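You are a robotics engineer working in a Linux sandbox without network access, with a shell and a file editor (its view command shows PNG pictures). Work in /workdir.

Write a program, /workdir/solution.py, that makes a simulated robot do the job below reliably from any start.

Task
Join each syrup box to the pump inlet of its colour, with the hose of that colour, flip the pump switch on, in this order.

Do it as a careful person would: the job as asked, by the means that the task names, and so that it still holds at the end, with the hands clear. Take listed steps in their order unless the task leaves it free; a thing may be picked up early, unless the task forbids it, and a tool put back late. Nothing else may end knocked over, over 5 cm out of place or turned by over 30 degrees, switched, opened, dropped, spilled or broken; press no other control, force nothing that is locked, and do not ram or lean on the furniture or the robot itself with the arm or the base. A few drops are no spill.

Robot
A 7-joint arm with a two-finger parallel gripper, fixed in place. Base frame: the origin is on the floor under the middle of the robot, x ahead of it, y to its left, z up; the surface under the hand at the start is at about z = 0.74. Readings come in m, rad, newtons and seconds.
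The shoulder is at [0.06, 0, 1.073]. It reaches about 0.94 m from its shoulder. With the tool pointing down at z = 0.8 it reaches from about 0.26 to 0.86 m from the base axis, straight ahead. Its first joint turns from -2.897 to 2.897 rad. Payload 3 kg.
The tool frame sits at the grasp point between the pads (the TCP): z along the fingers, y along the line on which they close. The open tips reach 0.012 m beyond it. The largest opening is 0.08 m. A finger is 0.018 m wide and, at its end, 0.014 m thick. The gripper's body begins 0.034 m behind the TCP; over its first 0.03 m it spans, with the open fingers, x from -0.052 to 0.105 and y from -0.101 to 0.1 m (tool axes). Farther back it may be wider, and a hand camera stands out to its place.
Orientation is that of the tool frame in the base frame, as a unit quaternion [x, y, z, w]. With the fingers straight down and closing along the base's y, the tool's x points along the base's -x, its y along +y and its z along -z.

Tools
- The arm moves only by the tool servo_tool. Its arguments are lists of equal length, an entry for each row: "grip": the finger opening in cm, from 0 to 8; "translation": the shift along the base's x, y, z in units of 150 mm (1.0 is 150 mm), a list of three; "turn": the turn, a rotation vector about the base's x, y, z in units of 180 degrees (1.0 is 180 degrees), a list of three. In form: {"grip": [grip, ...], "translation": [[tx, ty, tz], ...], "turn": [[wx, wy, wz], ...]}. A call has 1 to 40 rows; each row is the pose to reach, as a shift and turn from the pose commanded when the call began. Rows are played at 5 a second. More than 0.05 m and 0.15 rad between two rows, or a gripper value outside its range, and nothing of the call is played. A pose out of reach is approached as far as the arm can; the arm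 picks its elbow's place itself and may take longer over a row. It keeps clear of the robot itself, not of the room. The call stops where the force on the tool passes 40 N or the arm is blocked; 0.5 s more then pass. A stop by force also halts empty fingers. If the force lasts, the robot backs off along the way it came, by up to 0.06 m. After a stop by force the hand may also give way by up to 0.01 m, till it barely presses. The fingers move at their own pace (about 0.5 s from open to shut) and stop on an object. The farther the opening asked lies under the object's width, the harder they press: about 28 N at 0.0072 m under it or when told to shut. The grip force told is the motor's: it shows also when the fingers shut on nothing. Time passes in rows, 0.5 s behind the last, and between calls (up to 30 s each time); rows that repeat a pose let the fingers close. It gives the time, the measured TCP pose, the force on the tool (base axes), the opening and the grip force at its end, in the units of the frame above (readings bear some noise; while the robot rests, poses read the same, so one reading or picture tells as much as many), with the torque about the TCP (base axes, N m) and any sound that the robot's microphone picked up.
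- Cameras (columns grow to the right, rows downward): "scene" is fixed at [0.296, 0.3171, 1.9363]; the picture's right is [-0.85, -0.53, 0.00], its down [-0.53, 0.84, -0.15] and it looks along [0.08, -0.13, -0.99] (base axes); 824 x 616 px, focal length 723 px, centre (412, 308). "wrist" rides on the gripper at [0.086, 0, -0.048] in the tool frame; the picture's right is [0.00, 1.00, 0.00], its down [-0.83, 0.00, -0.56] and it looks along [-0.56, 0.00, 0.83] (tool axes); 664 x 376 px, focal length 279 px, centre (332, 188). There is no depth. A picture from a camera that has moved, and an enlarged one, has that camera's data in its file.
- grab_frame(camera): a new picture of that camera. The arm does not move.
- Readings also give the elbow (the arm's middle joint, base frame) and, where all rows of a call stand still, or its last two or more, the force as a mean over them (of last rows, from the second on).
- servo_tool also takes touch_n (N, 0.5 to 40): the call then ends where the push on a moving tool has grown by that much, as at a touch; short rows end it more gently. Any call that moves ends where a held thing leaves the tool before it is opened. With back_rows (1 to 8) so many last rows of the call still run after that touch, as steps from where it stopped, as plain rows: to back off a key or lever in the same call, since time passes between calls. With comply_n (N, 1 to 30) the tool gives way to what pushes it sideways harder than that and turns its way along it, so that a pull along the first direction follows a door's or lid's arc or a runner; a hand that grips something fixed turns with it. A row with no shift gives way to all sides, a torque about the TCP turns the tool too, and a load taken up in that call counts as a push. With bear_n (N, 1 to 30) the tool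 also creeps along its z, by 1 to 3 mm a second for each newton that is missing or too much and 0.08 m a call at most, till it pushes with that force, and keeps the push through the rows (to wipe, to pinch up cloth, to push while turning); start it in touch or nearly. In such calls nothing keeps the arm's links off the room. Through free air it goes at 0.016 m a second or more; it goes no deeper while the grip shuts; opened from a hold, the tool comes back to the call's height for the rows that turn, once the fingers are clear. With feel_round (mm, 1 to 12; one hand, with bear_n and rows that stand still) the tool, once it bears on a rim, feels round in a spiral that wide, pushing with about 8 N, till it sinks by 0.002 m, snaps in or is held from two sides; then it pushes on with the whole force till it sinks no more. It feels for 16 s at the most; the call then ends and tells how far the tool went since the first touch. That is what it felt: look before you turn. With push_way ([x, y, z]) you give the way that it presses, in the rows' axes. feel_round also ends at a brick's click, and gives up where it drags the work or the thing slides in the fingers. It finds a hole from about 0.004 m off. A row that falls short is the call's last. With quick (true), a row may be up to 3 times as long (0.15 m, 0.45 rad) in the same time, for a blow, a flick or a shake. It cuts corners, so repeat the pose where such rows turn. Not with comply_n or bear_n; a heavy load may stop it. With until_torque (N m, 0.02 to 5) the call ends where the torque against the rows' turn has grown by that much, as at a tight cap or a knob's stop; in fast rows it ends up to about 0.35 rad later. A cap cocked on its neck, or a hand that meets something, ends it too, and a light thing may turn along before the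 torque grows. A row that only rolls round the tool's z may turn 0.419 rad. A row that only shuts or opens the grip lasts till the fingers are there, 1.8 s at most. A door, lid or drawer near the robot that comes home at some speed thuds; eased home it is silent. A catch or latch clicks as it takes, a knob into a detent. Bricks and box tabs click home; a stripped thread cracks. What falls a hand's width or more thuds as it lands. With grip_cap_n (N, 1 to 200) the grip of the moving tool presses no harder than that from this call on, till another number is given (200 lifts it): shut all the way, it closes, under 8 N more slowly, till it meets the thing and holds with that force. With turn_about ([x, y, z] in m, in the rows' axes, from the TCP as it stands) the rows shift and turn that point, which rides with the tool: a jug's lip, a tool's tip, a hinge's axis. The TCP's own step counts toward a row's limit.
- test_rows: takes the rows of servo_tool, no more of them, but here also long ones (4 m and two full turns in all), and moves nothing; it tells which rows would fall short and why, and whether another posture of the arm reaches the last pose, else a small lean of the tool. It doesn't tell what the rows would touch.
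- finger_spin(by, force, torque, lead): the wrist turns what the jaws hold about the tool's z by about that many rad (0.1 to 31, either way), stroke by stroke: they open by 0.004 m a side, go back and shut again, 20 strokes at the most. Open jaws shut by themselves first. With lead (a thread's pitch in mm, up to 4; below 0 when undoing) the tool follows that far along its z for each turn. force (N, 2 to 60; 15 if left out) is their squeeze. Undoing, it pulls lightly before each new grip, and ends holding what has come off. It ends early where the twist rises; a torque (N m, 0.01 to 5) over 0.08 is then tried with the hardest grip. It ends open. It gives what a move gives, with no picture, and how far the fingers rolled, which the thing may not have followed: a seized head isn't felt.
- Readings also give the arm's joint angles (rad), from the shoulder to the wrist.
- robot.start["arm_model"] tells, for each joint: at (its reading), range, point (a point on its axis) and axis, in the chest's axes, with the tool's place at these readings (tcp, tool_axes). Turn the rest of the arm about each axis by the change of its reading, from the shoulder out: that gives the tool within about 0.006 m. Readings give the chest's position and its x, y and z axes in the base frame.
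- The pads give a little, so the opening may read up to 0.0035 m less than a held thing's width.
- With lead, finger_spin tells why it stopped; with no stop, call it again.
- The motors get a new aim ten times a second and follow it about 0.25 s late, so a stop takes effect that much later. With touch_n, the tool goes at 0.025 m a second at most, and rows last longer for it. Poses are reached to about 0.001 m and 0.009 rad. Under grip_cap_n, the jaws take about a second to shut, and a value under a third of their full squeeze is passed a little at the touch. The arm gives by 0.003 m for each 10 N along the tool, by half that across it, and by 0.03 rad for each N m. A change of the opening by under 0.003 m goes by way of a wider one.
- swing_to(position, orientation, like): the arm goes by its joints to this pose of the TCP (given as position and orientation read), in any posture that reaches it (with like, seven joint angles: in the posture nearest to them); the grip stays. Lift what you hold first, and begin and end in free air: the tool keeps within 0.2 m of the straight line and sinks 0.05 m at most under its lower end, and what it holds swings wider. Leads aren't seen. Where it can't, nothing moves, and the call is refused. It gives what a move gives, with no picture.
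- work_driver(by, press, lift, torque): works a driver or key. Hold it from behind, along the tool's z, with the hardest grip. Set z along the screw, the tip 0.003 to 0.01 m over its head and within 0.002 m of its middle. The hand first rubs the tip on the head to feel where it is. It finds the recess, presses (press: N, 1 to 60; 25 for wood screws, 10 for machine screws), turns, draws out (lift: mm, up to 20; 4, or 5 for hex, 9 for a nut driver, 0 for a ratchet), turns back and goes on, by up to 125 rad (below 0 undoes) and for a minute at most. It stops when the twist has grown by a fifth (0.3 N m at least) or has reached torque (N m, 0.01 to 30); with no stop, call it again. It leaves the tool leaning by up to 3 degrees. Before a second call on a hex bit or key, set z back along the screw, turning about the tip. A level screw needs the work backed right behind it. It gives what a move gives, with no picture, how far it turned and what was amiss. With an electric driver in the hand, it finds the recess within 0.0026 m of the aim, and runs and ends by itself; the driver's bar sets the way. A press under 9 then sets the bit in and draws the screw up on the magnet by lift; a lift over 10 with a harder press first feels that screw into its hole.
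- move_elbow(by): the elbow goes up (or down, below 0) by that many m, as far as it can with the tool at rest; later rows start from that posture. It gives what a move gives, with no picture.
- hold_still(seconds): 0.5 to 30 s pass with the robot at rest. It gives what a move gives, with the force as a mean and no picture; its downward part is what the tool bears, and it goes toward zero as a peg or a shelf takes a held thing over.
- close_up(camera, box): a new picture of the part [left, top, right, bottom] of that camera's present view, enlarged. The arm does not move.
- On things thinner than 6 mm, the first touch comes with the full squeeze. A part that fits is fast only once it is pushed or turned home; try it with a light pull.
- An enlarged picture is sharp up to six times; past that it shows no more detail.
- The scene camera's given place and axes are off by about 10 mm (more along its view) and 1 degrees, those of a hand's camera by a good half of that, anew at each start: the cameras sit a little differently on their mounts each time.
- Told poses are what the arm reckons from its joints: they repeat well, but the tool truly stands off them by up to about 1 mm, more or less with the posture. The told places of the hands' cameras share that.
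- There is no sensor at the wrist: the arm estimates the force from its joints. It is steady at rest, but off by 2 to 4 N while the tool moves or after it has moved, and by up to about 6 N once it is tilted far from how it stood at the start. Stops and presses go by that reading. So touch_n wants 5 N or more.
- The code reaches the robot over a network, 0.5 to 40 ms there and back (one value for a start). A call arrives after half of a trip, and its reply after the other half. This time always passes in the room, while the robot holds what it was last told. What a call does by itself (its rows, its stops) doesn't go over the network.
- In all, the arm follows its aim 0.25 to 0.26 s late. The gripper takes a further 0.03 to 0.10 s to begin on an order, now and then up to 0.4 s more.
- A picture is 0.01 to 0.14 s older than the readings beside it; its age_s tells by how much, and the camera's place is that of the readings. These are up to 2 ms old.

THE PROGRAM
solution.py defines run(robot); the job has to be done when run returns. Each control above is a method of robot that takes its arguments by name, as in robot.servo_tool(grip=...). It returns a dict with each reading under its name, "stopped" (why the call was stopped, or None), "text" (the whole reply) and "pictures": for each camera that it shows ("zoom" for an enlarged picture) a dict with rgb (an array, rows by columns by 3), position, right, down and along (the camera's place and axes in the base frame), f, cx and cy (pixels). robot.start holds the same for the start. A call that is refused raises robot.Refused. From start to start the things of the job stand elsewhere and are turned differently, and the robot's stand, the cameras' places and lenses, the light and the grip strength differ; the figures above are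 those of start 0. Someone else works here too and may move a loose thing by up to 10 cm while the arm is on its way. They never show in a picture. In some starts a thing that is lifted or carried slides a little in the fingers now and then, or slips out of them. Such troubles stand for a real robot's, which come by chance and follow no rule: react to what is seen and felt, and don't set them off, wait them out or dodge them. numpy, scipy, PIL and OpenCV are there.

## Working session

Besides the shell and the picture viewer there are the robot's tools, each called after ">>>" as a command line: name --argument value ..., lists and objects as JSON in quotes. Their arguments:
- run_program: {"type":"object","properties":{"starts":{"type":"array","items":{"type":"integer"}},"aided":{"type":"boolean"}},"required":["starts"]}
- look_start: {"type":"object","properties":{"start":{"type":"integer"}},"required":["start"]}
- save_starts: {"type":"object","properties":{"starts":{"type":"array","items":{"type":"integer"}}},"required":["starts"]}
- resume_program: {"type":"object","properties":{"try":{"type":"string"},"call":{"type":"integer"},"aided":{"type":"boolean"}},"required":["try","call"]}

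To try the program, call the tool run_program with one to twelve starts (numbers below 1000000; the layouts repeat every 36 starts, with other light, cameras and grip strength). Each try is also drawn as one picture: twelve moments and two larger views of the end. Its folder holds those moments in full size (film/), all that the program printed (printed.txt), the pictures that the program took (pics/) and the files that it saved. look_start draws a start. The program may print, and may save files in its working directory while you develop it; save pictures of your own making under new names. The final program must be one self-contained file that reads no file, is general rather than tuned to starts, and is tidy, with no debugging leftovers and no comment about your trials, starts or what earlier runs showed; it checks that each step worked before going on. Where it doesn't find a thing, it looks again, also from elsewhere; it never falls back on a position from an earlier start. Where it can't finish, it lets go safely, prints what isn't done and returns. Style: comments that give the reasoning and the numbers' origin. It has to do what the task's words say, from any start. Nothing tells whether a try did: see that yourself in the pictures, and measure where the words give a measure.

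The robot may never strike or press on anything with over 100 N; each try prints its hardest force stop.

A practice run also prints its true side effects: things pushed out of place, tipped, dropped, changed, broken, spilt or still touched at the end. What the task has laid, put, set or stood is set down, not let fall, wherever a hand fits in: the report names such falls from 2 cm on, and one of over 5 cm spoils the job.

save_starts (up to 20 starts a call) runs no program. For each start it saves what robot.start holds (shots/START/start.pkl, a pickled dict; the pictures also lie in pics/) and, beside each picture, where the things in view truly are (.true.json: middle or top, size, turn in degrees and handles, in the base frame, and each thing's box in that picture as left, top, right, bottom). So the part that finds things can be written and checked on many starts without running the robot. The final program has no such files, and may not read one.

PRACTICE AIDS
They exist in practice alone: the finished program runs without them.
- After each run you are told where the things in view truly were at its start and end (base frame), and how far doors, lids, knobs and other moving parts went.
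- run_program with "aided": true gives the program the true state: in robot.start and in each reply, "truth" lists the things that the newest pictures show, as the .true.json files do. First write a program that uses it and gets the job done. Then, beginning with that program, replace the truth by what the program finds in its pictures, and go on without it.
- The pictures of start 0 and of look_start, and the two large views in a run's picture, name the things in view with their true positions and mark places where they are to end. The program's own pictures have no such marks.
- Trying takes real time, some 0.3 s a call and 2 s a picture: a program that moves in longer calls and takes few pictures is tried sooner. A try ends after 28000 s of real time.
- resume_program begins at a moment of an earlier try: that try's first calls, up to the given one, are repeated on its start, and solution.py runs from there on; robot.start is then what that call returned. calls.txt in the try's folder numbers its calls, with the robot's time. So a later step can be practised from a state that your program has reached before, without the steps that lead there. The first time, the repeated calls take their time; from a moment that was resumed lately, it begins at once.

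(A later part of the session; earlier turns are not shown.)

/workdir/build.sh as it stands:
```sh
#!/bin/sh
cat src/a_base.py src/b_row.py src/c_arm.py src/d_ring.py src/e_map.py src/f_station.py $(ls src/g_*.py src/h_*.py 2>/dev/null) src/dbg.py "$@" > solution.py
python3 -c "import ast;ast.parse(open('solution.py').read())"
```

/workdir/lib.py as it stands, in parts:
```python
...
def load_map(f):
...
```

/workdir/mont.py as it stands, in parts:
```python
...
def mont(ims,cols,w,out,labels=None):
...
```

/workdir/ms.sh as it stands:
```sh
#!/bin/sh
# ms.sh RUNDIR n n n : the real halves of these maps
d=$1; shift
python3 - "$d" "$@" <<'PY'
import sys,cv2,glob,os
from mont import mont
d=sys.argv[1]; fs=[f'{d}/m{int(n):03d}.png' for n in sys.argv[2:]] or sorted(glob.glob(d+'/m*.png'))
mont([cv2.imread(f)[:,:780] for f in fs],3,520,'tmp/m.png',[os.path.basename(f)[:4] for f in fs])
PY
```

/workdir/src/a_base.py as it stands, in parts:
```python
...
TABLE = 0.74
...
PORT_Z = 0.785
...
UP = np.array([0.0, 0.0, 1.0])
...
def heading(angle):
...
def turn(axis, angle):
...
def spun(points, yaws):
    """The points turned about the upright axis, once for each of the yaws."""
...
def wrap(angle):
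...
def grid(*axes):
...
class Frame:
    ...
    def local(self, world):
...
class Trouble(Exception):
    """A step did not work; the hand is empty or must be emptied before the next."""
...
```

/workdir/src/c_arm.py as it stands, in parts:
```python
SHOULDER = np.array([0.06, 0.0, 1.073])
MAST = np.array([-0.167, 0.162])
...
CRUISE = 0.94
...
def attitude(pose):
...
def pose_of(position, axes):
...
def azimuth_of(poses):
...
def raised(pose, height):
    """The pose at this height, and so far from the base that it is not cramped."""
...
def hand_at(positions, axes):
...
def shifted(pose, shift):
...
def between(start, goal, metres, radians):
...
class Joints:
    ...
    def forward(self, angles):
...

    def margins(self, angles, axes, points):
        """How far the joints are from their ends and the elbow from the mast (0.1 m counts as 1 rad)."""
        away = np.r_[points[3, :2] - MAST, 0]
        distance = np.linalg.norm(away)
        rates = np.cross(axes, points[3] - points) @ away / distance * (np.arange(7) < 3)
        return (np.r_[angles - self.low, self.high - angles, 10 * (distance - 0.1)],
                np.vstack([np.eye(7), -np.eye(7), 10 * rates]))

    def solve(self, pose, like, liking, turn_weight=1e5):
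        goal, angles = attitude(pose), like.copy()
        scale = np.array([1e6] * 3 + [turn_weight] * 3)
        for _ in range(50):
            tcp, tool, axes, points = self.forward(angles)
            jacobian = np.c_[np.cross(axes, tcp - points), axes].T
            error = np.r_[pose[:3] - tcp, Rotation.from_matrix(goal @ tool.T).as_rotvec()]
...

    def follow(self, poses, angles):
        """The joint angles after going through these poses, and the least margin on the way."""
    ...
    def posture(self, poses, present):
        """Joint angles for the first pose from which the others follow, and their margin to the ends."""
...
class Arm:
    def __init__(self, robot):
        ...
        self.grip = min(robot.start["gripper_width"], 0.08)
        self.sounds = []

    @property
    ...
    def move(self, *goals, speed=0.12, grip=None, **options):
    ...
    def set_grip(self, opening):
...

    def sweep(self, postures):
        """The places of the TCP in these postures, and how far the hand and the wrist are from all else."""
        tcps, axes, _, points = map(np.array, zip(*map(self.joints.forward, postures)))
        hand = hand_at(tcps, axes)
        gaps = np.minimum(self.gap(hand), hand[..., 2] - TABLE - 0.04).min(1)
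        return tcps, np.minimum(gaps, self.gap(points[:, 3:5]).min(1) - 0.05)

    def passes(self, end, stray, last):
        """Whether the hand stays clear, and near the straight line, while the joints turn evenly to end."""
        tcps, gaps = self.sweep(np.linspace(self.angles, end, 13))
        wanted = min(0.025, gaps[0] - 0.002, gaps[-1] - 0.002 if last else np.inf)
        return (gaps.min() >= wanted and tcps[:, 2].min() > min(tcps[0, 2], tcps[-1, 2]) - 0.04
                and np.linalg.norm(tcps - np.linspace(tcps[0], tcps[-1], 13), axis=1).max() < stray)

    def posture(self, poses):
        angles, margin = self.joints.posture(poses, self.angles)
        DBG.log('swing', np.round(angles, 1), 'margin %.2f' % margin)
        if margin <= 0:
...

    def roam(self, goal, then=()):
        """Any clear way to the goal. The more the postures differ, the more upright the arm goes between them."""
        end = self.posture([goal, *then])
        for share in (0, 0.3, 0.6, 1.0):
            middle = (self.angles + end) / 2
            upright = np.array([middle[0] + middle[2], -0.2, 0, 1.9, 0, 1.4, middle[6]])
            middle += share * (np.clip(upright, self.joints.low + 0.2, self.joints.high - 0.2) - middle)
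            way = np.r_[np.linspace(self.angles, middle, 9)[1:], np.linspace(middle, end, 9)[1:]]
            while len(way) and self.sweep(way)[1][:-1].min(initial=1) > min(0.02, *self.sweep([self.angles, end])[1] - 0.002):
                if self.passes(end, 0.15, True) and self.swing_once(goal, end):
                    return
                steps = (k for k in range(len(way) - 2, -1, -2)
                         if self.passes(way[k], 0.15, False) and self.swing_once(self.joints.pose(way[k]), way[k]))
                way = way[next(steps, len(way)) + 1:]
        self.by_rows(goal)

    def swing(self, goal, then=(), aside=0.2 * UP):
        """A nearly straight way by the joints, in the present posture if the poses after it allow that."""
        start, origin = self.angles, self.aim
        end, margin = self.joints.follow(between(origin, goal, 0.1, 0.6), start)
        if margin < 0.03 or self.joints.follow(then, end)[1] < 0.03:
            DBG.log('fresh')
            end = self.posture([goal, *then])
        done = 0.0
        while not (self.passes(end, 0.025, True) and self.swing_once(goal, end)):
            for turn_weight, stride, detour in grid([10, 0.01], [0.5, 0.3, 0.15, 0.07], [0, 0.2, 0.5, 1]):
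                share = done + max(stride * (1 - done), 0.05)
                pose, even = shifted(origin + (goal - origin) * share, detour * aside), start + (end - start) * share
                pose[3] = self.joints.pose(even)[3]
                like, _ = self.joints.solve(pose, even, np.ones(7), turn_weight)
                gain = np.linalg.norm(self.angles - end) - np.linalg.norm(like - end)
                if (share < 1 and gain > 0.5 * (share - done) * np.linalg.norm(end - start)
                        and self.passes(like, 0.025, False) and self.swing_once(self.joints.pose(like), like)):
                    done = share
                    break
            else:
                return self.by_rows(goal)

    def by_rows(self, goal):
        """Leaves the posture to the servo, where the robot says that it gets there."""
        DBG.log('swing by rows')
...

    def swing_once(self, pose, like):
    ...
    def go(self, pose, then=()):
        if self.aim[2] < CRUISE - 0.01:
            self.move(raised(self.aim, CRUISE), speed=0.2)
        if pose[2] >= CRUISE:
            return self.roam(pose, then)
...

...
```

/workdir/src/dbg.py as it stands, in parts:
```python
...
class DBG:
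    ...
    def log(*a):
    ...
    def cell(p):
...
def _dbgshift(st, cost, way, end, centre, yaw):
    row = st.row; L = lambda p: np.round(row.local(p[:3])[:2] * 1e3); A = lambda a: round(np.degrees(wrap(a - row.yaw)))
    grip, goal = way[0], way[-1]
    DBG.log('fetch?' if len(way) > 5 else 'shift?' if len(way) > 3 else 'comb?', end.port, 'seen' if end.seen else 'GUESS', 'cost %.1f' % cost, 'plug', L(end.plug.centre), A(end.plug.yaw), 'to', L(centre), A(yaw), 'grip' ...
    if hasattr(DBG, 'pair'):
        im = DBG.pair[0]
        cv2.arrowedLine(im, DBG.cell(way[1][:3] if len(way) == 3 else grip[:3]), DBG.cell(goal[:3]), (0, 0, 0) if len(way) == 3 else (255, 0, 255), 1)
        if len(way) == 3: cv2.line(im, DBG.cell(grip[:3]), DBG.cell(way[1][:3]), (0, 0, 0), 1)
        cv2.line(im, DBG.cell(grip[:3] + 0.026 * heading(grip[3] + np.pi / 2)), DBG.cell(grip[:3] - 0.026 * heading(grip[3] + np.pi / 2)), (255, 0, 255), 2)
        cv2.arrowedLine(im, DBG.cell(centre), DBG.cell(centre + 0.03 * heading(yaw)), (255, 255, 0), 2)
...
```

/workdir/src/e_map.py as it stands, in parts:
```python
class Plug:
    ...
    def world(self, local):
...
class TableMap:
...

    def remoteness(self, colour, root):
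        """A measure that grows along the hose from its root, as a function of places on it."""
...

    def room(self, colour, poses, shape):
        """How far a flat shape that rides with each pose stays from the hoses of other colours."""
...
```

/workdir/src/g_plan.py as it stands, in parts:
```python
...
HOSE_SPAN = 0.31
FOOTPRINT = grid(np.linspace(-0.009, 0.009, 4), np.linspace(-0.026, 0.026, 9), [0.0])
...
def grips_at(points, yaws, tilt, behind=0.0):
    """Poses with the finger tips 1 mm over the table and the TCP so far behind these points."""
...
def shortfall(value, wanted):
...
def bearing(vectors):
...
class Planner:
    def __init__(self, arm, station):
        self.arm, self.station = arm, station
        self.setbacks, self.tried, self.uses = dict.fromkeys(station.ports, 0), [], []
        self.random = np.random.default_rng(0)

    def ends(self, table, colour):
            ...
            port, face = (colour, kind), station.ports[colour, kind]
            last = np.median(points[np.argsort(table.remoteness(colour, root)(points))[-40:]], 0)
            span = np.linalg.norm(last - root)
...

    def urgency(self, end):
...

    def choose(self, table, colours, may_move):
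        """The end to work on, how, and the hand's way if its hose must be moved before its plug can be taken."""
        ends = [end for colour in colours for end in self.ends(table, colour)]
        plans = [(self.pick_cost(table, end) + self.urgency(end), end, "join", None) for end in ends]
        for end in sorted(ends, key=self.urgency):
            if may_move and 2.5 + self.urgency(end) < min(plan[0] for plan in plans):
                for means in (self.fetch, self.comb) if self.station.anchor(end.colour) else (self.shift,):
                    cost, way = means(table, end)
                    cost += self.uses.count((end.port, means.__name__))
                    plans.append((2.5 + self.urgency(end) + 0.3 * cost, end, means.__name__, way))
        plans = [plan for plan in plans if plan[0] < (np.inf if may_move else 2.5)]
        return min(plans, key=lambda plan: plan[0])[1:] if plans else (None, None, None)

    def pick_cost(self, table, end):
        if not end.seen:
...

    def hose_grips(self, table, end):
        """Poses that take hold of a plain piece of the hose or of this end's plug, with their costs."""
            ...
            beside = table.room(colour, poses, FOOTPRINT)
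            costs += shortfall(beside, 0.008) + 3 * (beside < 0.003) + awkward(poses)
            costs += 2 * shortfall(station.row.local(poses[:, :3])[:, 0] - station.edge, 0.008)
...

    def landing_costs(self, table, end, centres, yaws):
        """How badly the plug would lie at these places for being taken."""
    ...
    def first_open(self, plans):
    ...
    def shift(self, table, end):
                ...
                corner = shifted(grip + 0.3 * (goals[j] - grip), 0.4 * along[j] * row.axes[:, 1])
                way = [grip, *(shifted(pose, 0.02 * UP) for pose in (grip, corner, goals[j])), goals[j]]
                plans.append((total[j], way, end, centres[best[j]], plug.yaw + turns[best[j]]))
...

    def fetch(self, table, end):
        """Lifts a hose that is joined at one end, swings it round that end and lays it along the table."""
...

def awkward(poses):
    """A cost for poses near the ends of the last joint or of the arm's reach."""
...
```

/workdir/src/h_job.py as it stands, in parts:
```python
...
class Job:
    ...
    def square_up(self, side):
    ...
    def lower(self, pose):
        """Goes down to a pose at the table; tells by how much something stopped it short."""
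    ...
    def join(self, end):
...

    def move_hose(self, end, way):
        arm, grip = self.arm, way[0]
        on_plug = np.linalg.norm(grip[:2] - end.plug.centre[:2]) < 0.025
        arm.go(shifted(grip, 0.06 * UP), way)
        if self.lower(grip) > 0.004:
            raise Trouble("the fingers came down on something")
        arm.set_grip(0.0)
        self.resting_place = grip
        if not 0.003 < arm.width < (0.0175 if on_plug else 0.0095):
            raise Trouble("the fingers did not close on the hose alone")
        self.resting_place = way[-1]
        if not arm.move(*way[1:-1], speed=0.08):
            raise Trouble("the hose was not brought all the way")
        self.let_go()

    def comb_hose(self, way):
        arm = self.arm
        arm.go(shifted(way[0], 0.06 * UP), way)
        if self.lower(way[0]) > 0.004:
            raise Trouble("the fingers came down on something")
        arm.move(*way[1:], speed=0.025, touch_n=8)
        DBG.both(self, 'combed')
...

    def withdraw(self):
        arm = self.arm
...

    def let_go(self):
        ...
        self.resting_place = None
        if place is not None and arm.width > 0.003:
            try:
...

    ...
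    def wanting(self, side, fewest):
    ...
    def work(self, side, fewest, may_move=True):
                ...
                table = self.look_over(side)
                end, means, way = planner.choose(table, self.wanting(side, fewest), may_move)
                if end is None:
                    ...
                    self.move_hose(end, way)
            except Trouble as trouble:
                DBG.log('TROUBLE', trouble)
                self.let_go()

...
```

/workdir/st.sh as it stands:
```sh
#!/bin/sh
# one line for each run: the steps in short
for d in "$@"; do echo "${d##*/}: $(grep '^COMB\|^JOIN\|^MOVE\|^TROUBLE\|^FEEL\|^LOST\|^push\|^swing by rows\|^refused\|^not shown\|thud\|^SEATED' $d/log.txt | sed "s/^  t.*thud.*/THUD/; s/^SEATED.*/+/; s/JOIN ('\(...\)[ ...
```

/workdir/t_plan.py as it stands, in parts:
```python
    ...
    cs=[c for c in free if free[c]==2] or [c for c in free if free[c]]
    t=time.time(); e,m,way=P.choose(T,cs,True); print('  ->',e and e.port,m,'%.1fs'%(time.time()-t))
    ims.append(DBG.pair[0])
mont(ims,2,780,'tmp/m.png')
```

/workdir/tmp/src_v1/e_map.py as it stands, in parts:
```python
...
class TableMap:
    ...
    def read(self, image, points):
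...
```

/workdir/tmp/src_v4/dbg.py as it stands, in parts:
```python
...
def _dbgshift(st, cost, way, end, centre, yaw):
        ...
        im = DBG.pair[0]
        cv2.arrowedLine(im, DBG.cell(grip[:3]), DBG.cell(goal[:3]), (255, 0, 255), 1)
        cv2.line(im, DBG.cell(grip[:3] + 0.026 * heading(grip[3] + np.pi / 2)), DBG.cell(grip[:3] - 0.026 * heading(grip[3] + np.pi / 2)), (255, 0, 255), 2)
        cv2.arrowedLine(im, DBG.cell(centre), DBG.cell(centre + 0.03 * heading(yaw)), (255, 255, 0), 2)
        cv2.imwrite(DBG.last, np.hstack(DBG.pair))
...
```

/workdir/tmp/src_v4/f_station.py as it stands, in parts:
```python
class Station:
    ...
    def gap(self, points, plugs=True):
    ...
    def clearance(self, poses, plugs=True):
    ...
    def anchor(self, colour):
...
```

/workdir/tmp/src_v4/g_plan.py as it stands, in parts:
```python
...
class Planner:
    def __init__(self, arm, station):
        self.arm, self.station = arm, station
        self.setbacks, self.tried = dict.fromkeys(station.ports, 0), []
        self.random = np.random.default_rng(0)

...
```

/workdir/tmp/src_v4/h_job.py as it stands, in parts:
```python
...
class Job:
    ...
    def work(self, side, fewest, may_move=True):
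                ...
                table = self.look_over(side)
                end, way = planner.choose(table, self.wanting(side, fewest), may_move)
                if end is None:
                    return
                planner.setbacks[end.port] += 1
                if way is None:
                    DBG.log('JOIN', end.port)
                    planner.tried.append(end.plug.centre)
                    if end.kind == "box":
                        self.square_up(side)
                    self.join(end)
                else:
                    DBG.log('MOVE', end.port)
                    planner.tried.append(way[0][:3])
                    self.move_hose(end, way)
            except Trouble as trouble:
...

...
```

View /workdir/tmp/m.png

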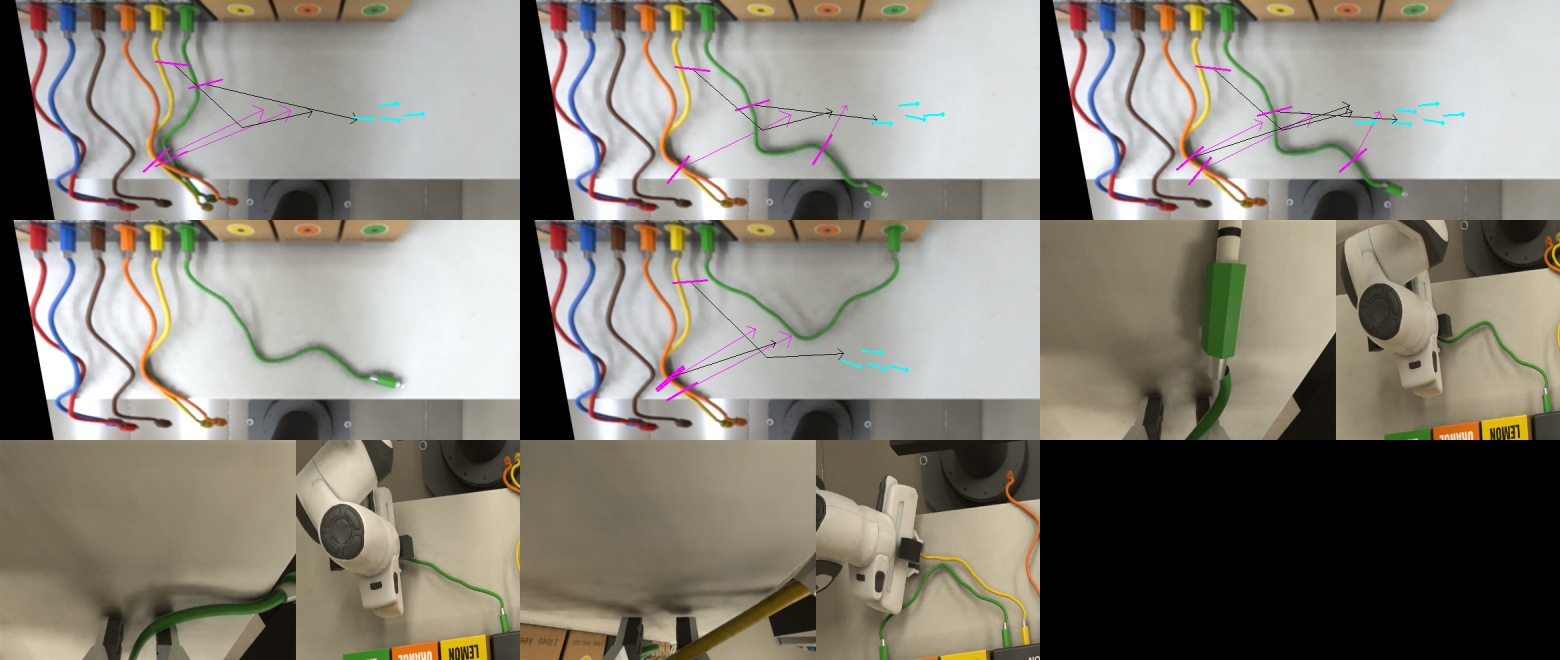

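```bash
cd /workdir && grep -v '^pick\|^fetch\|^box' runs/021_start46/log.txt | cut -c1-330 | sed 's/  */ /g; s/w 0[0-9.]* //' | awk '/t516.2/{p=13} p-->0'; cat > t_ref2.py <<'E'
from lib import *
import re
s=pickle.load(open('shots/3/start.pkl','rb')); J=Joints(s)
ref=[];acc=[]
for f in sorted(glob.glob('runs/0[12]*/log.txt')):
    for l in open(f):
        if l.startswith('refused'):
            m=re.search(r'\[([^\]]*)\]\s*$',l)
            if m: ref.append(np.array(m.group(1).split(),float))
        m=re.search(r' q \[([^\]]*)\]',l)
        if m: acc.append(np.array(m.group(1).split(','),float))
ref=np.unique(np.array(ref),axis=0); acc=np.unique(np.array(acc),axis=0)
A=ref[(ref[:,2]<-1.3)]; B=ref[(ref[:,2]>-1.3)]; acc=acc[acc[:,3]>2.5]
FA=[J.forward(q) for q in A]; FC=[J.forward(q) for q in acc]; FB=[J.forward(q) for q in B]
res=[]
for a in (-0.12,-0.08,-0.04,0,0.04,0.08,0.12):
  for b in (0,0.06,0.12,0.2):
    for c in (-0.1,-0.05,0,0.05,0.1):
      for dz in (0,-0.1,-0.2):
        f=lambda F:np.array([np.linalg.norm(p[4]+a*ax[5]-b*ax[4]-SHOULDER-c*ax[1]-dz*UP) for _,_,ax,p in F])
        da,dc=f(FA),f(FC); thr=np.percentile(da,90); res.append(((dc<thr).sum(),a,b,c,dz,thr,da.min(),dc.min()))
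print(len(A),len(acc))
for r in sorted(res)[:6]: print(np.round(r,3))
E
python3 t_ref2.py
```

```text
 t516.2 [0.3558, -0.0844, 0.7566] [75.1, 25.1, 0.1] F [0.5, 0.4, -1.5] q [-1.0, 0.7, 0.3, 2.4, -2.6, -0.4, 0.5] 
 t517.2 [0.3557, -0.0845, 0.7722] [75.1, 25.0, -0.0] F [0.5, -0.3, -0.7] q [-1.0, 0.6, 0.3, 2.4, -2.5, -0.4, 0.5] 
 t518.1 [0.3558, -0.0844, 0.772] [75.0, 25.1, 0.0] F [0.6, 0.0, -0.4] q [-1.0, 0.6, 0.3, 2.4, -2.5, -0.4, 0.5] 
 t519.2 [0.3556, -0.0836, 0.8323] [75.0, 25.1, 0.0] F [0.2, 1.9, -1.4] q [-0.9, 0.4, 0.2, 2.4, -2.5, -0.6, 0.6] 
 t520.2 [0.3561, -0.0844, 0.8522] [74.9, 25.0, -0.1] F [2.0, 1.2, -0.6] q [-1.2, 0.4, 0.6, 2.4, -2.8, -0.6, 0.9] 
 t521.0 [0.3563, -0.0833, 0.8605] [75.0, 25.0, -0.6] F [1.9, 2.5, -1.1] q [-1.3, 0.4, 0.7, 2.4, -2.8, -0.6, 0.9] row 1 (row 1: joint 5, 6 at its end (1 is at the shoulder); short by 0.021 m and 0.0 rad)
swing [-0.2 -0.1 0. 2.3 -0.1 1.4 -0.1] margin 0.73
swing by rows
test row 4, 5, 6, 7, 8, 9, 10, 11 (row 4: joint 5, 6 at its end (1 is at the shoulder); short by 0.019 m and 0.14 rad; another posture of the arm reaches the last pose)
TROUBLE the arm found no way
 t521.7 [0.3562, -0.0833, 0.8603] [74.8, 25.0, -0.5] F [1.5, 2.3, -1.4] q [-1.3, 0.4, 0.7, 2.4, -2.8, -0.6, 0.9] 
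 t522.4 [0.3563, -0.0831, 0.8637] [74.8, 24.6, -0.6] F [1.1, 2.6, -2.0] q [-1.3, 0.4, 0.7, 2.4, -2.8, -0.6, 0.9] row 1 (row 1: joint 5, 6 at its end (1 is at the shoulder); short by 0.024 m and 0.0 rad)
swing [-0.2 -0.1 0. 2.3 -0.1 1.4 -0.1] margin 0.73
29 1956
[ 1.     0.08   0.2   -0.1    0.     0.151  0.134  0.149]
[ 2.     0.12   0.    -0.1    0.     0.1    0.071  0.096]
[ 2.     0.12   0.06  -0.1    0.     0.069  0.012  0.059]
[ 3.     0.12   0.12  -0.1    0.     0.081  0.05   0.068]
[ 3.     0.12   0.12  -0.05   0.     0.106  0.057  0.102]
[ 4.     0.08   0.    -0.1    0.     0.115  0.071  0.106]
```

```bash
cd /workdir && python3 - <<'E'
def sub(f,a,b):
    s=open(f).read(); assert s.count(a)==1,(f,a,s.count(a)); open(f,'w').write(s.replace(a,b))
def cut(f,a,b,new):
    s=open(f).read(); i=s.index(a); j=s.index(b,i); open(f,'w').write(s[:i]+new+s[j:])
cut('src/c_arm.py','    def margins(self','    def solve(self','''    def margins(self, angles, axes, points):
        """How far the joints are from their ends, the elbow from the mast and the forearm's bracket from the
        shoulder (0.1 m counts as 1 rad), and how fast each joint changes that."""
        margins, rates = [angles - self.low, self.high - angles], [np.eye(7), -np.eye(7)]
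        bracket = points[4] + 0.12 * axes[5]
        drum = points[1] + np.clip((bracket - points[1]) @ axes[1], -0.1, 0.1) * axes[1]
        for point, other, movers in ((points[3], np.r_[MAST, points[3, 2]], [1, 1, 1, 0, 0, 0, 0]),
                                     (bracket, drum, [0, 1, 1, 1, 1, 0, 0])):
            distance = np.linalg.norm(point - other)
            margins.append([10 * (distance - 0.1)])
            rates.append(10 * np.cross(axes, point - points) @ (point - other) / distance * movers)
        return np.concatenate(margins), np.vstack(rates)

''')
cut('src/c_arm.py','    def roam(self','    def by_rows(self','''    def roam(self, goal, then=()):
        """Any clear way to the goal. The more the postures differ, the more upright the arm goes between them."""
        end = self.posture([goal, *then])
        for share in (0, 0.3, 0.6, 1.0) * 3:
            middle = (self.angles + end) / 2
            upright = np.array([middle[0] + middle[2], -0.2, 0, 1.9, 0, 1.4, middle[6]])
            middle += share * (np.clip(upright, self.joints.low + 0.2, self.joints.high - 0.2) - middle)
            way = np.r_[np.linspace(self.angles, middle, 9)[1:], np.linspace(middle, end, 9)[1:]]
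            while len(way) and self.sweep(way)[1].min() > min(0.02, *self.sweep([self.angles, end])[1] - 0.002):
                if self.passes(end, 0.15, True) and self.swing_once(goal, end):
                    return
                steps = (k for k in range(len(way) - 2, -1, -2)
                         if self.passes(way[k], 0.15, False) and self.swing_once(self.joints.pose(way[k]), way[k]))
                way = way[next(steps, len(way)) + 1:]
            if share == 1:
                self.rise(0.08)
        self.by_rows(goal)

    def rise(self, height):
        """Straight up, with the hand leaning as the joints like it."""
        DBG.log('rise')
        for share in (1, 0.5, 0.25):
            like, _ = self.joints.solve(shifted(self.aim, share * height * UP), self.angles, np.ones(7), 10)
            if self.passes(like, 0.025, False) and self.swing_once(self.joints.pose(like), like):
                return

    def swing(self, goal, then=(), aside=0.2 * UP):
        """A nearly straight way by the joints, in the present posture if the poses after it allow that."""
        start, origin = self.angles, self.aim
        end, margin = self.joints.follow(between(origin, goal, 0.1, 0.6), start)
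        if margin < 0.03 or self.joints.follow(then, end)[1] < 0.03:
            DBG.log('fresh')
            end = self.posture([goal, *then])
        done = 0.0
        while not (self.passes(end, 0.025, True) and self.swing_once(goal, end)):
            for turn_weight, stride, detour in grid([10, 0.01], [0.5, 0.3, 0.15, 0.07], [0, 0.2, 0.5, 1]):
                share = done + max(stride * (1 - done), 0.05)
                pose, even = shifted(origin + (goal - origin) * share, detour * aside), start + (end - start) * share
                pose[3] = self.joints.pose(even)[3]
                like, _ = self.joints.solve(pose, even, np.ones(7), turn_weight)
                gain = np.linalg.norm(self.angles - end) - np.linalg.norm(like - end)
                if (share < 1 and gain > 0.5 * (share - done) * np.linalg.norm(end - start)
                        and self.passes(like, 0.025, False) and self.swing_once(self.joints.pose(like), like)):
                    done = share
                    break
            else:
                return self.by_rows(goal)

''')
sub('src/c_arm.py','''        if self.aim[2] < CRUISE - 0.01:
            self.move(raised(self.aim, CRUISE), speed=0.2)
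''','''        if self.aim[2] < CRUISE - 0.01 and not self.move(raised(self.aim, CRUISE), speed=0.2):
            self.rise(max(CRUISE - self.aim[2], 0.02))
''')
E
cat > t_roam.py <<'E'
from lib import *
import re
LOG=[]; DBG.log=staticmethod(lambda *a: LOG.append(a[0])); DBG.verbose=False
class Fake:
    class Refused(Exception): pass
    def __init__(s,start): s.start=dict(start); s.J=Joints(start); s.n=0
    def at(s,q):
        p,R,_,_=s.J.forward(np.array(q)); return {'position':p,'orientation':Rotation.from_matrix(R).as_quat(),'joint angles':np.array(q),'stopped':None,'gripper_width':0.026}
    def swing_to(s,position,orientation,like):
        q=np.array(like); _,_,ax,pt=s.J.forward(q)
        if s.J.margins(q,ax,pt)[0].min()<-0.02: raise s.Refused('x')
        s.n+=1; return s.at(like)
    def test_rows(s,**k): return {'would fall short':'x'}
rng=np.random.default_rng(0)
for d in ('021_start46','020_start59','020_start66','020_start105','020_start80'):
    d='runs/'+d; k=int(re.search(r'start(\d+)',d).group(1))%36
    _,st=load_map(sorted(glob.glob(d+'/d*_map.pkl'))[0]); R=Fake(pickle.load(open(f'shots/{k}/start.pkl','rb')))
    Q=[np.array(m.group(1).split(','),float) for l in open(d+'/log.txt') for m in [re.search(r' q \[([^\]]*)\]',l)] if m]
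    Q=np.unique(np.array(Q),axis=0); P=np.array([R.J.pose(q) for q in Q])
    ok=(P[:,2]>0.83)&(st.clearance(P)>0.005); Q,P=Q[ok],P[ok]
    odd=np.argsort(-abs(Q[:,4])-abs(Q[:,2]))[:60]
    bad=0;ns=[];t=time.time();rises=0
    for i in rng.choice(odd,30):
        g=raised(P[rng.choice(odd)],CRUISE) if rng.random()<0.6 else st.pose(-0.17,-0.14,1.03,0,-13)
        arm=Arm(R); arm.gap=st.gap; arm.reply=R.at(Q[i]); arm.aim=arm.pose; R.n=0; LOG.clear()
        try: arm.roam(g); ns.append(R.n)
        except Trouble as e: bad+=1; print('  ',e,Q[i],np.round(P[i,2],3),np.round(arm.angles,1))
        rises+=LOG.count('rise')
    print(d,'bad',bad,'swings',np.mean(ns).round(1),max(ns),'rises',rises,'%.1fs'%((time.time()-t)/30))
E
python3 t_roam.py
```

```text
runs/021_start46 bad 0 swings 1.6 4 rises 6 0.1s
runs/020_start59 bad 0 swings 1.5 4 rises 7 0.0s
   the arm found no way [ 0.5  0.8 -1.4  2.8  0.8  0.4  0.9] 0.869 [ 0.8  1.2 -2.2  2.6  0.5  1.1  0.8]
runs/020_start66 bad 1 swings 1.4 4 rises 5 0.0s
   the arm found no way [ 2.1  1.4 -1.3  2.8  1.3  1.   1.1] 0.838 [ 2.1  1.5 -2.1  2.7  0.6  1.4  1. ]
   the arm found no way [ 2.1  1.4 -1.3  2.8  1.3  1.   1.1] 0.838 [ 2.1  1.5 -2.1  2.7  0.6  1.4  1. ]
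   the arm found no way [ 2.2  1.4 -1.7  2.8  1.   1.2  1.1] 0.94 [ 2.1  1.4 -2.3  2.5  0.5  1.5  1. ]
   the arm found no way [ 2.1  1.4 -1.3  2.8  1.3  1.   1.1] 0.838 [ 2.1  1.5 -2.1  2.7  0.6  1.4  1. ]
   the arm found no way [ 2.1  1.3 -1.6  2.7  1.8  1.  -0.8] 0.925 [ 2.1  1.3 -2.2  2.5  1.3  1.3 -0.7]
runs/020_start105 bad 5 swings 1.6 4 rises 21 0.1s
runs/020_start80 bad 0 swings 1.4 3 rises 1 0.0s
```

```bash
cd /workdir && python3 - <<'E'
def sub(f,a,b):
    s=open(f).read(); assert s.count(a)==1,(f,a,s.count(a)); open(f,'w').write(s.replace(a,b))
def cut(f,a,b,new):
    s=open(f).read(); i=s.index(a); j=s.index(b,i); open(f,'w').write(s[:i]+new+s[j:])
cut('src/c_arm.py','    def sweep(self','    def posture(self, poses):','''    def sweep(self, postures):
        """The places of the TCP in these postures, and how far the arm is from all else (from itself: a tenth)."""
        states = [self.joints.forward(angles) for angles in postures]
        margins = [self.joints.margins(angles, *state[2:])[0][-2:].min() for angles, state in zip(postures, states)]
        tcps, axes, _, points = map(np.array, zip(*states))
        hand = hand_at(tcps, axes)
        return tcps, np.min([np.minimum(self.gap(hand), hand[..., 2] - TABLE - 0.04).min(1),
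                             self.gap(points[:, 3:5]).min(1) - 0.05, 0.025 + 0.1 * np.array(margins)], 0)

    def passes(self, end, stray, last):
        """Whether the hand stays clear, and near the straight line, while the joints turn evenly to end."""
        tcps, gaps = self.sweep(np.linspace(self.angles, end, 13))
        wanted = min(0.025, gaps[0] - 0.002, gaps[-1] - 0.002 if last else np.inf)
        return (gaps.min() >= wanted and tcps[:, 2].min() > min(tcps[0, 2], tcps[-1, 2]) - 0.04
                and np.linalg.norm(tcps - np.linspace(tcps[0], tcps[-1], 13), axis=1).max() < stray)

''')
cut('src/c_arm.py','    def roam(self','    def rise(self','''    def roam(self, goal, then=()):
        """Any clear way to the goal: straight for the joints, else through an upright or a random posture."""
        end, joints = self.posture([goal, *then]), self.joints
        for attempt in range(240):
            middle = (self.angles + end) / 2
            upright = np.array([azimuth_of(self.aim + goal), -0.2, 0, 1.9, 0, 1.4, middle[6]])
            middle += attempt % 4 / 3 * (upright - middle) + (attempt % 40 > 3) * self.random.normal(0, 0.4, 7)
            middle = np.clip(middle, joints.low + 0.1, joints.high - 0.1)
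            way = np.r_[np.linspace(self.angles, middle, 9)[1:], np.linspace(middle, end, 9)[1:]]
            while len(way) and self.sweep(way)[1].min() >= min(0.025, *self.sweep([self.angles, end])[1] - 0.002):
                if self.passes(end, 0.15, True) and self.swing_once(goal, end):
                    return
                steps = (k for k in range(len(way) - 2, -1, -1)
                         if self.passes(way[k], 0.15, False) and self.swing_once(joints.pose(way[k]), way[k]))
                way = way[next(steps, len(way)) + 1:]
            if attempt % 40 == 39:
                self.rise(0.06)
        self.by_rows(goal)

''')
sub('src/c_arm.py','''        self.sounds = []
''','''        self.sounds, self.random = [], np.random.default_rng(0)
''')
E
sed -i 's/azimuth_of(self.aim + goal)/azimuth_of((self.aim + goal) \/ 2)/' src/c_arm.py; python3 t_roam.py
```

```text
runs/021_start46 bad 0 swings 1.3 3 rises 0 0.1s
runs/020_start59 bad 0 swings 1.3 2 rises 0 0.1s
runs/020_start66 bad 0 swings 1.5 4 rises 1 0.1s
runs/020_start105 bad 0 swings 1.7 5 rises 6 0.1s
runs/020_start80 bad 0 swings 1.2 2 rises 0 0.0s
```

```bash
cd /workdir && python3 - <<'E'
def sub(f,a,b):
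    s=open(f).read(); assert s.count(a)==1,(f,a,s.count(a)); open(f,'w').write(s.replace(a,b))
def cut(f,a,b,new):
    s=open(f).read(); i=s.index(a); j=s.index(b,i); open(f,'w').write(s[:i]+new+s[j:])
sub('src/c_arm.py','''            while len(way) and self.sweep(way)[1].min() >= min(0.025, *self.sweep([self.angles, end])[1] - 0.002):
''','''            tcps, gaps = self.sweep([self.angles, *way])
            reach = np.linalg.norm(tcps[:, :2], axis=1)
            if gaps.min() < min(0.025, *gaps[[0, -1]] - 0.002) or reach.max() > max(0.6, *reach[[0, -1]]) + 0.08:
                way = []
            while len(way):
''')
cut('src/e_map.py','    def remoteness(self','    def room(self','''    def lengths(self, colour, root):
        """The length of hose from its root on, as a function of places on it."""
        nodes = np.unique(np.round(np.vstack([root, self.hoses[colour]])[:, :2] / 0.005), axis=0) * 0.005
        tree, hops = cKDTree(nodes), np.linalg.norm(nodes[:, None] - nodes, axis=-1)
        # Long hops count for more, so a hidden stretch is bridged only where no way leads round.
        order, before = dijkstra(hops * (1 + hops / 0.012), indices=tree.query(root[:2])[1], return_predecessors=True)
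        lengths = np.zeros(len(nodes))
        for k in np.argsort(order)[1:]:
            lengths[k] = lengths[before[k]] + hops[k, before[k]]
        return lambda points: lengths[tree.query(points[..., :2])[1]]

''')
sub('src/g_plan.py','table.remoteness(colour, root)(points)','table.lengths(colour, root)(points)')
cut('src/g_plan.py','    def choose(self, table, colours, may_move):','    def pick_cost(','''    def choose(self, table, colours, may_move):
        """The end to work on and the way on which to move its hose, or None for that if its plug can be taken."""
        ends = [end for colour in colours for end in self.ends(table, colour)]
        plans = [(self.pick_cost(table, end) + self.urgency(end), end, None) for end in ends]
        for end in sorted(ends, key=self.urgency):
            if may_move and 2.5 + self.urgency(end) < min(plan[0] for plan in plans):
                cost, way = (self.fetch if self.station.anchor(end.colour) else self.shift)(table, end)
                plans.append((2.5 + self.urgency(end) + 0.3 * cost, end, way))
        plans = [plan for plan in plans if plan[0] < (np.inf if may_move else 2.5)]
        return min(plans, key=lambda plan: plan[0])[1:] if plans else (None, None)

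''')
sub('src/g_plan.py','self.setbacks, self.tried, self.uses = dict.fromkeys(station.ports, 0), [], []','self.setbacks, self.tried = dict.fromkeys(station.ports, 0), []')
sub('src/g_plan.py','way = [grip, *(shifted(pose, 0.02 * UP) for pose in (grip, corner','way = [grip, grip, *(shifted(pose, 0.02 * UP) for pose in (grip, corner')
sub('src/g_plan.py','3 * (beside < 0.003) + awkward(poses)','5 * (beside < 0.003) + awkward(poses)')
cut('src/g_plan.py','    def fetch(self, table, end):','def awkward(poses):','''    def tail_grips(self, table, end):
        """Ways to a grip far enough out on a hose that is joined at one end.

        Each is (cost, where the fingers come down, where they close, the span from the root, the tail).
        """
        station, root = self.station, end.root
        grips, costs = self.hose_grips(table, end)
        length = table.lengths(end.colour, root)
        spans = np.maximum(np.linalg.norm(grips[:, :3] - root, axis=1), 0.85 * length(grips))
        direct = np.where(spans > 0.14, costs + 8 * np.maximum(0.28 - spans, 0) + 25 * np.maximum(0.19 - spans, 0), np.inf)
        ways = []
        for k in np.argsort(direct)[:50]:
            now = bearing(end.plug.world([0.03, 0, 0]) - grips[k, :3])
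            tail = np.linalg.norm(end.plug.centre - grips[k, :3]) if end.seen else max(HOSE_SPAN - spans[k], 0.03)
            ways.append((direct[k], grips[k], grips[k], spans[k], tail * heading(now)))
        # In a bunch the open fingers come down where the hose lies alone, and comb it out from there.
        spokes = station.row.yaw + np.pi + np.radians(np.arange(-60, 61, 10))
        for k in np.argsort(np.where(spans < 0.2, costs, np.inf))[:12]:
            entry, along = grips[k].copy(), 0.015 * heading(grips[k, 3])
            entry[2] = grips_at(root, 0.0, entry[4])[2] + 0.001
            now = entry[3] + np.pi * (length(entry[:3] + along) < length(entry[:3] - along))
            goals = np.tile(entry, (len(spokes), 1))
            goals[:, :2] = (root + spun([0.2, 0, 0], spokes)[:, 0])[:, :2]
            goals[:, 3] += wrap(spokes - now)
            steps = np.linspace(entry, goals, 7)[1:]
            total = (costs[k] + 1.5 + awkward(goals) + abs(goals[:, 3] - entry[3])
                     + 5 * np.linalg.norm(goals[:, :3] - entry[:3], axis=1)
                     + 2 * shortfall(table.room(end.colour, steps, FOOTPRINT), 0.005).mean(0)
                     + 2 * shortfall(station.row.local(goals[:, :3])[:, 0] - station.edge, 0.015))
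            total[station.clearance(steps).min(0) < 0.008] = np.inf
            ways += [(total[j], entry, goals[j], 0.2, (HOSE_SPAN - 0.2) * heading(spokes[j])) for j in np.argsort(total)[:2]]
        return [way for way in ways if way[0] < np.inf]

    def fetch(self, table, end):
        """Lifts a hose that is joined at one end, swings it round that end and lays it along the table."""
        station, row, root = self.station, self.station.row, end.root
        toward = np.sign((station.ports[end.port].origin - root) @ row.axes[:, 1])
        sides, angles, bends = grid([1, -1], np.radians([35, 45, 55, 65, 75]), np.radians([0, 15, 30, 45])).T
        outward = row.yaw + np.pi
        spokes, tails = outward - sides * angles, outward - sides * (angles + bends)
        plans = []
        for cost, entry, grip, span, tail in self.tail_grips(table, end):
            span, now, tail = 0.96 * span, bearing(tail), np.linalg.norm(tail)
            goals = np.tile(grip, (len(tails), 1))
            goals[:, :3] = root + np.sqrt(span ** 2 - 0.03 ** 2) * spun([1.0, 0, 0], spokes)[:, 0]
            goals[:, 2] = grips_at(root, 0.0, grip[4])[2]
            goals[:, 3] += wrap(tails - now)
            centres = goals[:, :3] + tail * spun([1.0, 0, 0], tails)[:, 0]
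            total = (cost + self.landing_costs(table, end, centres, tails) + awkward(goals)
                     + 15 * abs(row.local(centres)[:, 0] + 0.14) + abs(bends - np.radians(25))
                     + 2 * end.seen * shortfall(np.linalg.norm(centres - end.plug.centre, axis=1), 0.05)
                     + (4 if end.kind == "box" else 1) * (sides != toward)
                     + 0.5 * shortfall(table.room(end.colour, goals, FOOTPRINT), 0.005))
            total[station.clearance(goals) < 0.008] = np.inf
            for j in np.argsort(total)[:2]:
                height = TABLE + 0.04 + 0.75 * tail
                radius = np.sqrt(max(span ** 2 - (height - PORT_Z) ** 2, 0.06 ** 2))
                first, leaning = bearing(grip[:3] - root), turn(np.cross(heading(now), UP), 3.3 * tail) @ attitude(grip)
                arch = [pose_of(root + radius * heading(first + share * wrap(spokes[j] - first)) + (height - PORT_Z) * UP,
                                turn(UP, share * (goals[j, 3] - grip[3])) @ leaning) for share in np.linspace(0, 1, 4)]
                way = [entry, grip, shifted(grip, 0.02 * UP), *arch, shifted(goals[j], 0.02 * UP), goals[j]]
                plans.append((total[j], way, end, centres[j], tails[j]))
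        return self.first_open([plan for plan in plans if plan[0] < np.inf])


''')
cut('src/h_job.py','    def move_hose(self','    def withdraw(self','''    def move_hose(self, end, way):
        arm, (entry, grip) = self.arm, way[:2]
        on_plug = np.linalg.norm(grip[:2] - end.plug.centre[:2]) < 0.025
        arm.go(shifted(entry, 0.06 * UP), way)
        if self.lower(entry) > 0.004:
            raise Trouble("the fingers came down on something")
        self.resting_place = grip
        if entry is not grip:
            DBG.log('COMB', end.port)
            if not arm.move(grip, speed=0.025, touch_n=10):
                raise Trouble("the hose did not run through the fingers")
            DBG.both(self, 'combed')
        arm.set_grip(0.0)
        if not 0.003 < arm.width < (0.0175 if on_plug else 0.0095):
            raise Trouble("the fingers did not close on the hose alone")
        self.resting_place = way[-1]
        if not arm.move(*way[2:-1], speed=0.08):
            raise Trouble("the hose was not brought all the way")
        self.let_go()

''')
sub('src/h_job.py','if place is not None and arm.width > 0.003:','if place is not None and arm.grip == 0 and arm.width > 0.003:')
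cut('src/h_job.py','                end, means, way = planner.choose','            except Trouble as trouble:\n                DBG','''                end, way = planner.choose(table, self.wanting(side, fewest), may_move)
                if end is None:
                    return
                planner.setbacks[end.port] += 1
                planner.tried.append(way[0][:3] if way else end.plug.centre)
                if way is None:
                    DBG.log('JOIN', end.port)
                    if end.kind == "box":
                        self.square_up(side)
                    self.join(end)
                else:
                    DBG.log('MOVE', end.port)
                    self.move_hose(end, way)
''')
sub('src/dbg.py',"'fetch?' if len(way) > 5 else 'shift?' if len(way) > 3 else 'comb?'","'comb?' if way[0] is not way[1] else 'fetch?' if len(way) > 6 else 'shift?'")
sub('src/dbg.py',"grip, goal = way[0], way[-1]","grip, goal = way[1], way[-1]")
cut('src/dbg.py',"        cv2.arrowedLine(im, DBG.cell(way[1]","        cv2.line(im, DBG.cell(grip[:3] + 0.026","""        cv2.arrowedLine(im, DBG.cell(grip[:3]), DBG.cell(goal[:3]), (255, 0, 255), 1)
        cv2.line(im, DBG.cell(grip[:3]), DBG.cell(way[0][:3]), (0, 0, 0), 2)
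""")
sub('t_plan.py',"e,m,way=P.choose(T,cs,True); print('  ->',e and e.port,m,","e,way=P.choose(T,cs,True); print('  ->',e and e.port,way is not None,")
sub('t_plan.py',"mont(ims,2,780","mont(ims,3,520")
E
./build.sh; python3 t_roam.py; python3 t_plan.py runs/020_start46/d040_map.pkl runs/020_start66/d043_map.pkl runs/020_start66/d062_map.pkl runs/020_start66/d094_map.pkl runs/020_start46/d050_map.pkl runs/021_start46/d011_map.pkl | grep -v '^pick' | sed 's/  */ /g'
```

```text
runs/021_start46 bad 0 swings 1.2 2 rises 0 0.1s
runs/020_start59 bad 0 swings 1.3 2 rises 0 0.1s
runs/020_start66 bad 0 swings 1.4 4 rises 1 0.0s
runs/020_start105 bad 0 swings 1.7 5 rises 6 0.1s
runs/020_start80 bad 0 swings 1.2 2 rises 0 0.0s
runs/020_start46/d040_map.pkl
comb? ('green', 'box') GUESS cost 4.8 plug [-346. -82.] 177 to [-139. -380.] -100 grip [-140. -273.] 60 0 z14 to [-120. -272.] 80
comb? ('yellow', 'box') GUESS cost 8.5 plug [-345. -83.] -176 to [-146. -330.] -95 grip [-208. -31.] 36 0 z13 to [-134. -194.] 103
comb? ('orange', 'box') GUESS cost 8.7 plug [-324. -136.] -158 to [-145. -291.] -95 grip [-208. -40.] -139 25 z16 to [-133. -152.] -90
 -> ('green', 'box') True 5.8s
runs/020_start66/d043_map.pkl
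comb? ('green', 'box') GUESS cost 2.9 plug [-342. -151.] -170 to [-158. -365.] -95 grip [-232. -116.] 36 0 z13 to [-149. -255.] 106
comb? ('yellow', 'box') seen cost 6.6 plug [-252. -262.] -97 to [-139. -348.] -85 grip [-223. -207.] 48 0 z13 to [-145. -285.] 74
comb? ('orange', 'box') seen cost 6.7 plug [-231. -258.] -105 to [-146. -314.] -85 grip [-214. -204.] 49 0 z13 to [-151. -257.] 71
 -> ('green', 'box') True 2.5s
runs/020_start66/d062_map.pkl
comb? ('green', 'box') GUESS cost 5.2 plug [ -12. -382.] -84 to [-134. -375.] -95 grip [-114. -228.] 61 25 z41 to [-120. -214.] 26
 -> ('green', 'box') True 0.7s
runs/020_start66/d094_map.pkl
comb? ('green', 'box') GUESS cost 2.2 plug [ -26. -255.] -85 to [-149. -369.] -95 grip [-138. -214.] 1 0 z33 to [-138. -240.] -62
 -> ('green', 'box') True 0.9s
runs/020_start46/d050_map.pkl
comb? ('red', 'box') GUESS cost 7.3 plug [-347. 136.] 173 to [-167. 372.] 115 grip [-213. 200.] -30 25 z17 to [-120. 272.] -65
comb? ('blue', 'box') GUESS cost 7.2 plug [-331. 156.] 162 to [-167. 332.] 115 grip [-213. 160.] -30 25 z17 to [-120. 232.] -65
comb? ('brown', 'box') GUESS cost 1.5 plug [-344. 52.] 174 to [-155. 286.] 95 grip [-230. 25.] 138 0 z13 to [-145. 169.] 65
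 -> ('brown', 'box') True 3.3s
runs/021_start46/d011_map.pkl
comb? ('yellow', 'box') GUESS cost 9.5 plug [-346. -77.] -177 to [-184. -320.] -110 grip [-228. -43.] -149 25 z16 to [-143. -208.] -93
comb? ('orange', 'box') GUESS cost 4.7 plug [-333. -110.] -163 to [-180. -283.] -110 grip [-205. -23.] 52 0 z13 to [-131. -150.] 91
 -> ('orange', 'box') True 3.3s
```

```bash
cd /workdir && sed -i 's/if entry is not grip:/if (entry != grip).any():/' src/h_job.py && sed -i "s/if way\[0\] is not way\[1\] else/if (way[0] != way[1]).any() else/" src/dbg.py && python3 mkres.py runs/020_start66 62 'x=1' && python3 mkres.py runs/020_start46 40 'job.work(-1,1);job.work(1,1);job.look_over(1);job.look_over(-1)'
```

```text
488 597.1
308 356.2
```

>>> resume_program --try "020_start46" --call 308

```text
start 46: the program ran to its end; ended at 944 s after 462 calls; force stops 0; side effects: none; picture: runs/022_start46/film.png
truly, at the start (base frame, m): brown hose middle [0.341, 0.424, 0.744]; brown hose plug middle [0.327, 0.601, 0.748], turned 6.0 degrees; brown hose plug middle [0.362, 0.247, 0.748], turned -174.0 degrees; orange hose middle [0.473, 0.018, 0.744]; orange hose plug middle [0.488, 0.195, 0.748], turned -4.0 degrees; orange hose plug middle [0.465, -0.16, 0.748], turned 176.0 degrees; red hose middle [0.431, 0.506, 0.746]; red hose plug middle [0.454, 0.684, 0.748], turned -7.0 degrees; red hose plug middle [0.417, 0.328, 0.749], turned 175.0 degrees; green hose middle [0.348, -0.022, 0.744]; green hose plug middle [0.355, 0.156, 0.748], turned -1.0 degrees; green hose plug middle [0.348, -0.2, 0.748], turned 179.0 degrees; blue hose middle [0.446, 0.4, 0.744]; blue hose plug middle [0.478, 0.575, 0.748], turned -9.0 degrees; blue hose plug middle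 [0.42, 0.224, 0.748], turned 171.0 degrees; yellow hose middle [0.424, -0.071, 0.744]
truly, at the end (base frame, m): brown hose middle [0.431, 0.342, 0.781]; brown hose plug middle [0.513, 0.462, 0.785], turned -88.0 degrees; brown hose plug middle [0.513, 0.221, 0.785], turned -92.0 degrees; orange hose middle [0.43, 0.06, 0.776]; orange hose plug middle [0.513, 0.179, 0.785], turned -88.0 degrees; orange hose plug middle [0.513, -0.062, 0.784], turned -91.0 degrees; red hose middle [0.435, 0.428, 0.774]; red hose plug middle [0.511, 0.556, 0.785], turned -88.0 degrees; red hose plug middle [0.513, 0.301, 0.785], turned -92.0 degrees; green hose middle [0.434, -0.026, 0.771]; green hose plug middle [0.512, 0.099, 0.785], turned -88.0 degrees; green hose plug middle [0.512, -0.151, 0.785], turned -91.0 degrees; blue hose middle [0.341, 0.316, 0.74]; blue hose plug middle [0.23, 0.348, 0.617], turned 118.0 degrees; blue hose plug middle [0.51, 0.26, 0.785], turned -91.0 degrees; yellow hose middle [0.408, 0.081, 0.774]
11 ['snap', 'thud', 'snap', 'snap', 'snap', 'snap', 'thud']
```

```bash
cd /workdir && ./st.sh runs/022_start46; ./ms.sh runs/022_start46;  python3 mkres.py runs/020_start66 62 'job.work(-1,1);job.look_over(-1)'
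```

```text
022_start46: mgre.b cgre.b [the fingers did not close on the hose alone] mgre.b Jgre.b+ mora.b THUD Jora.b+ myel.b Jyel.b+ mbro.b Jbro.b+ mred.b Jred.b+ mblu.b THUD mblu.b 
488 597.1
```

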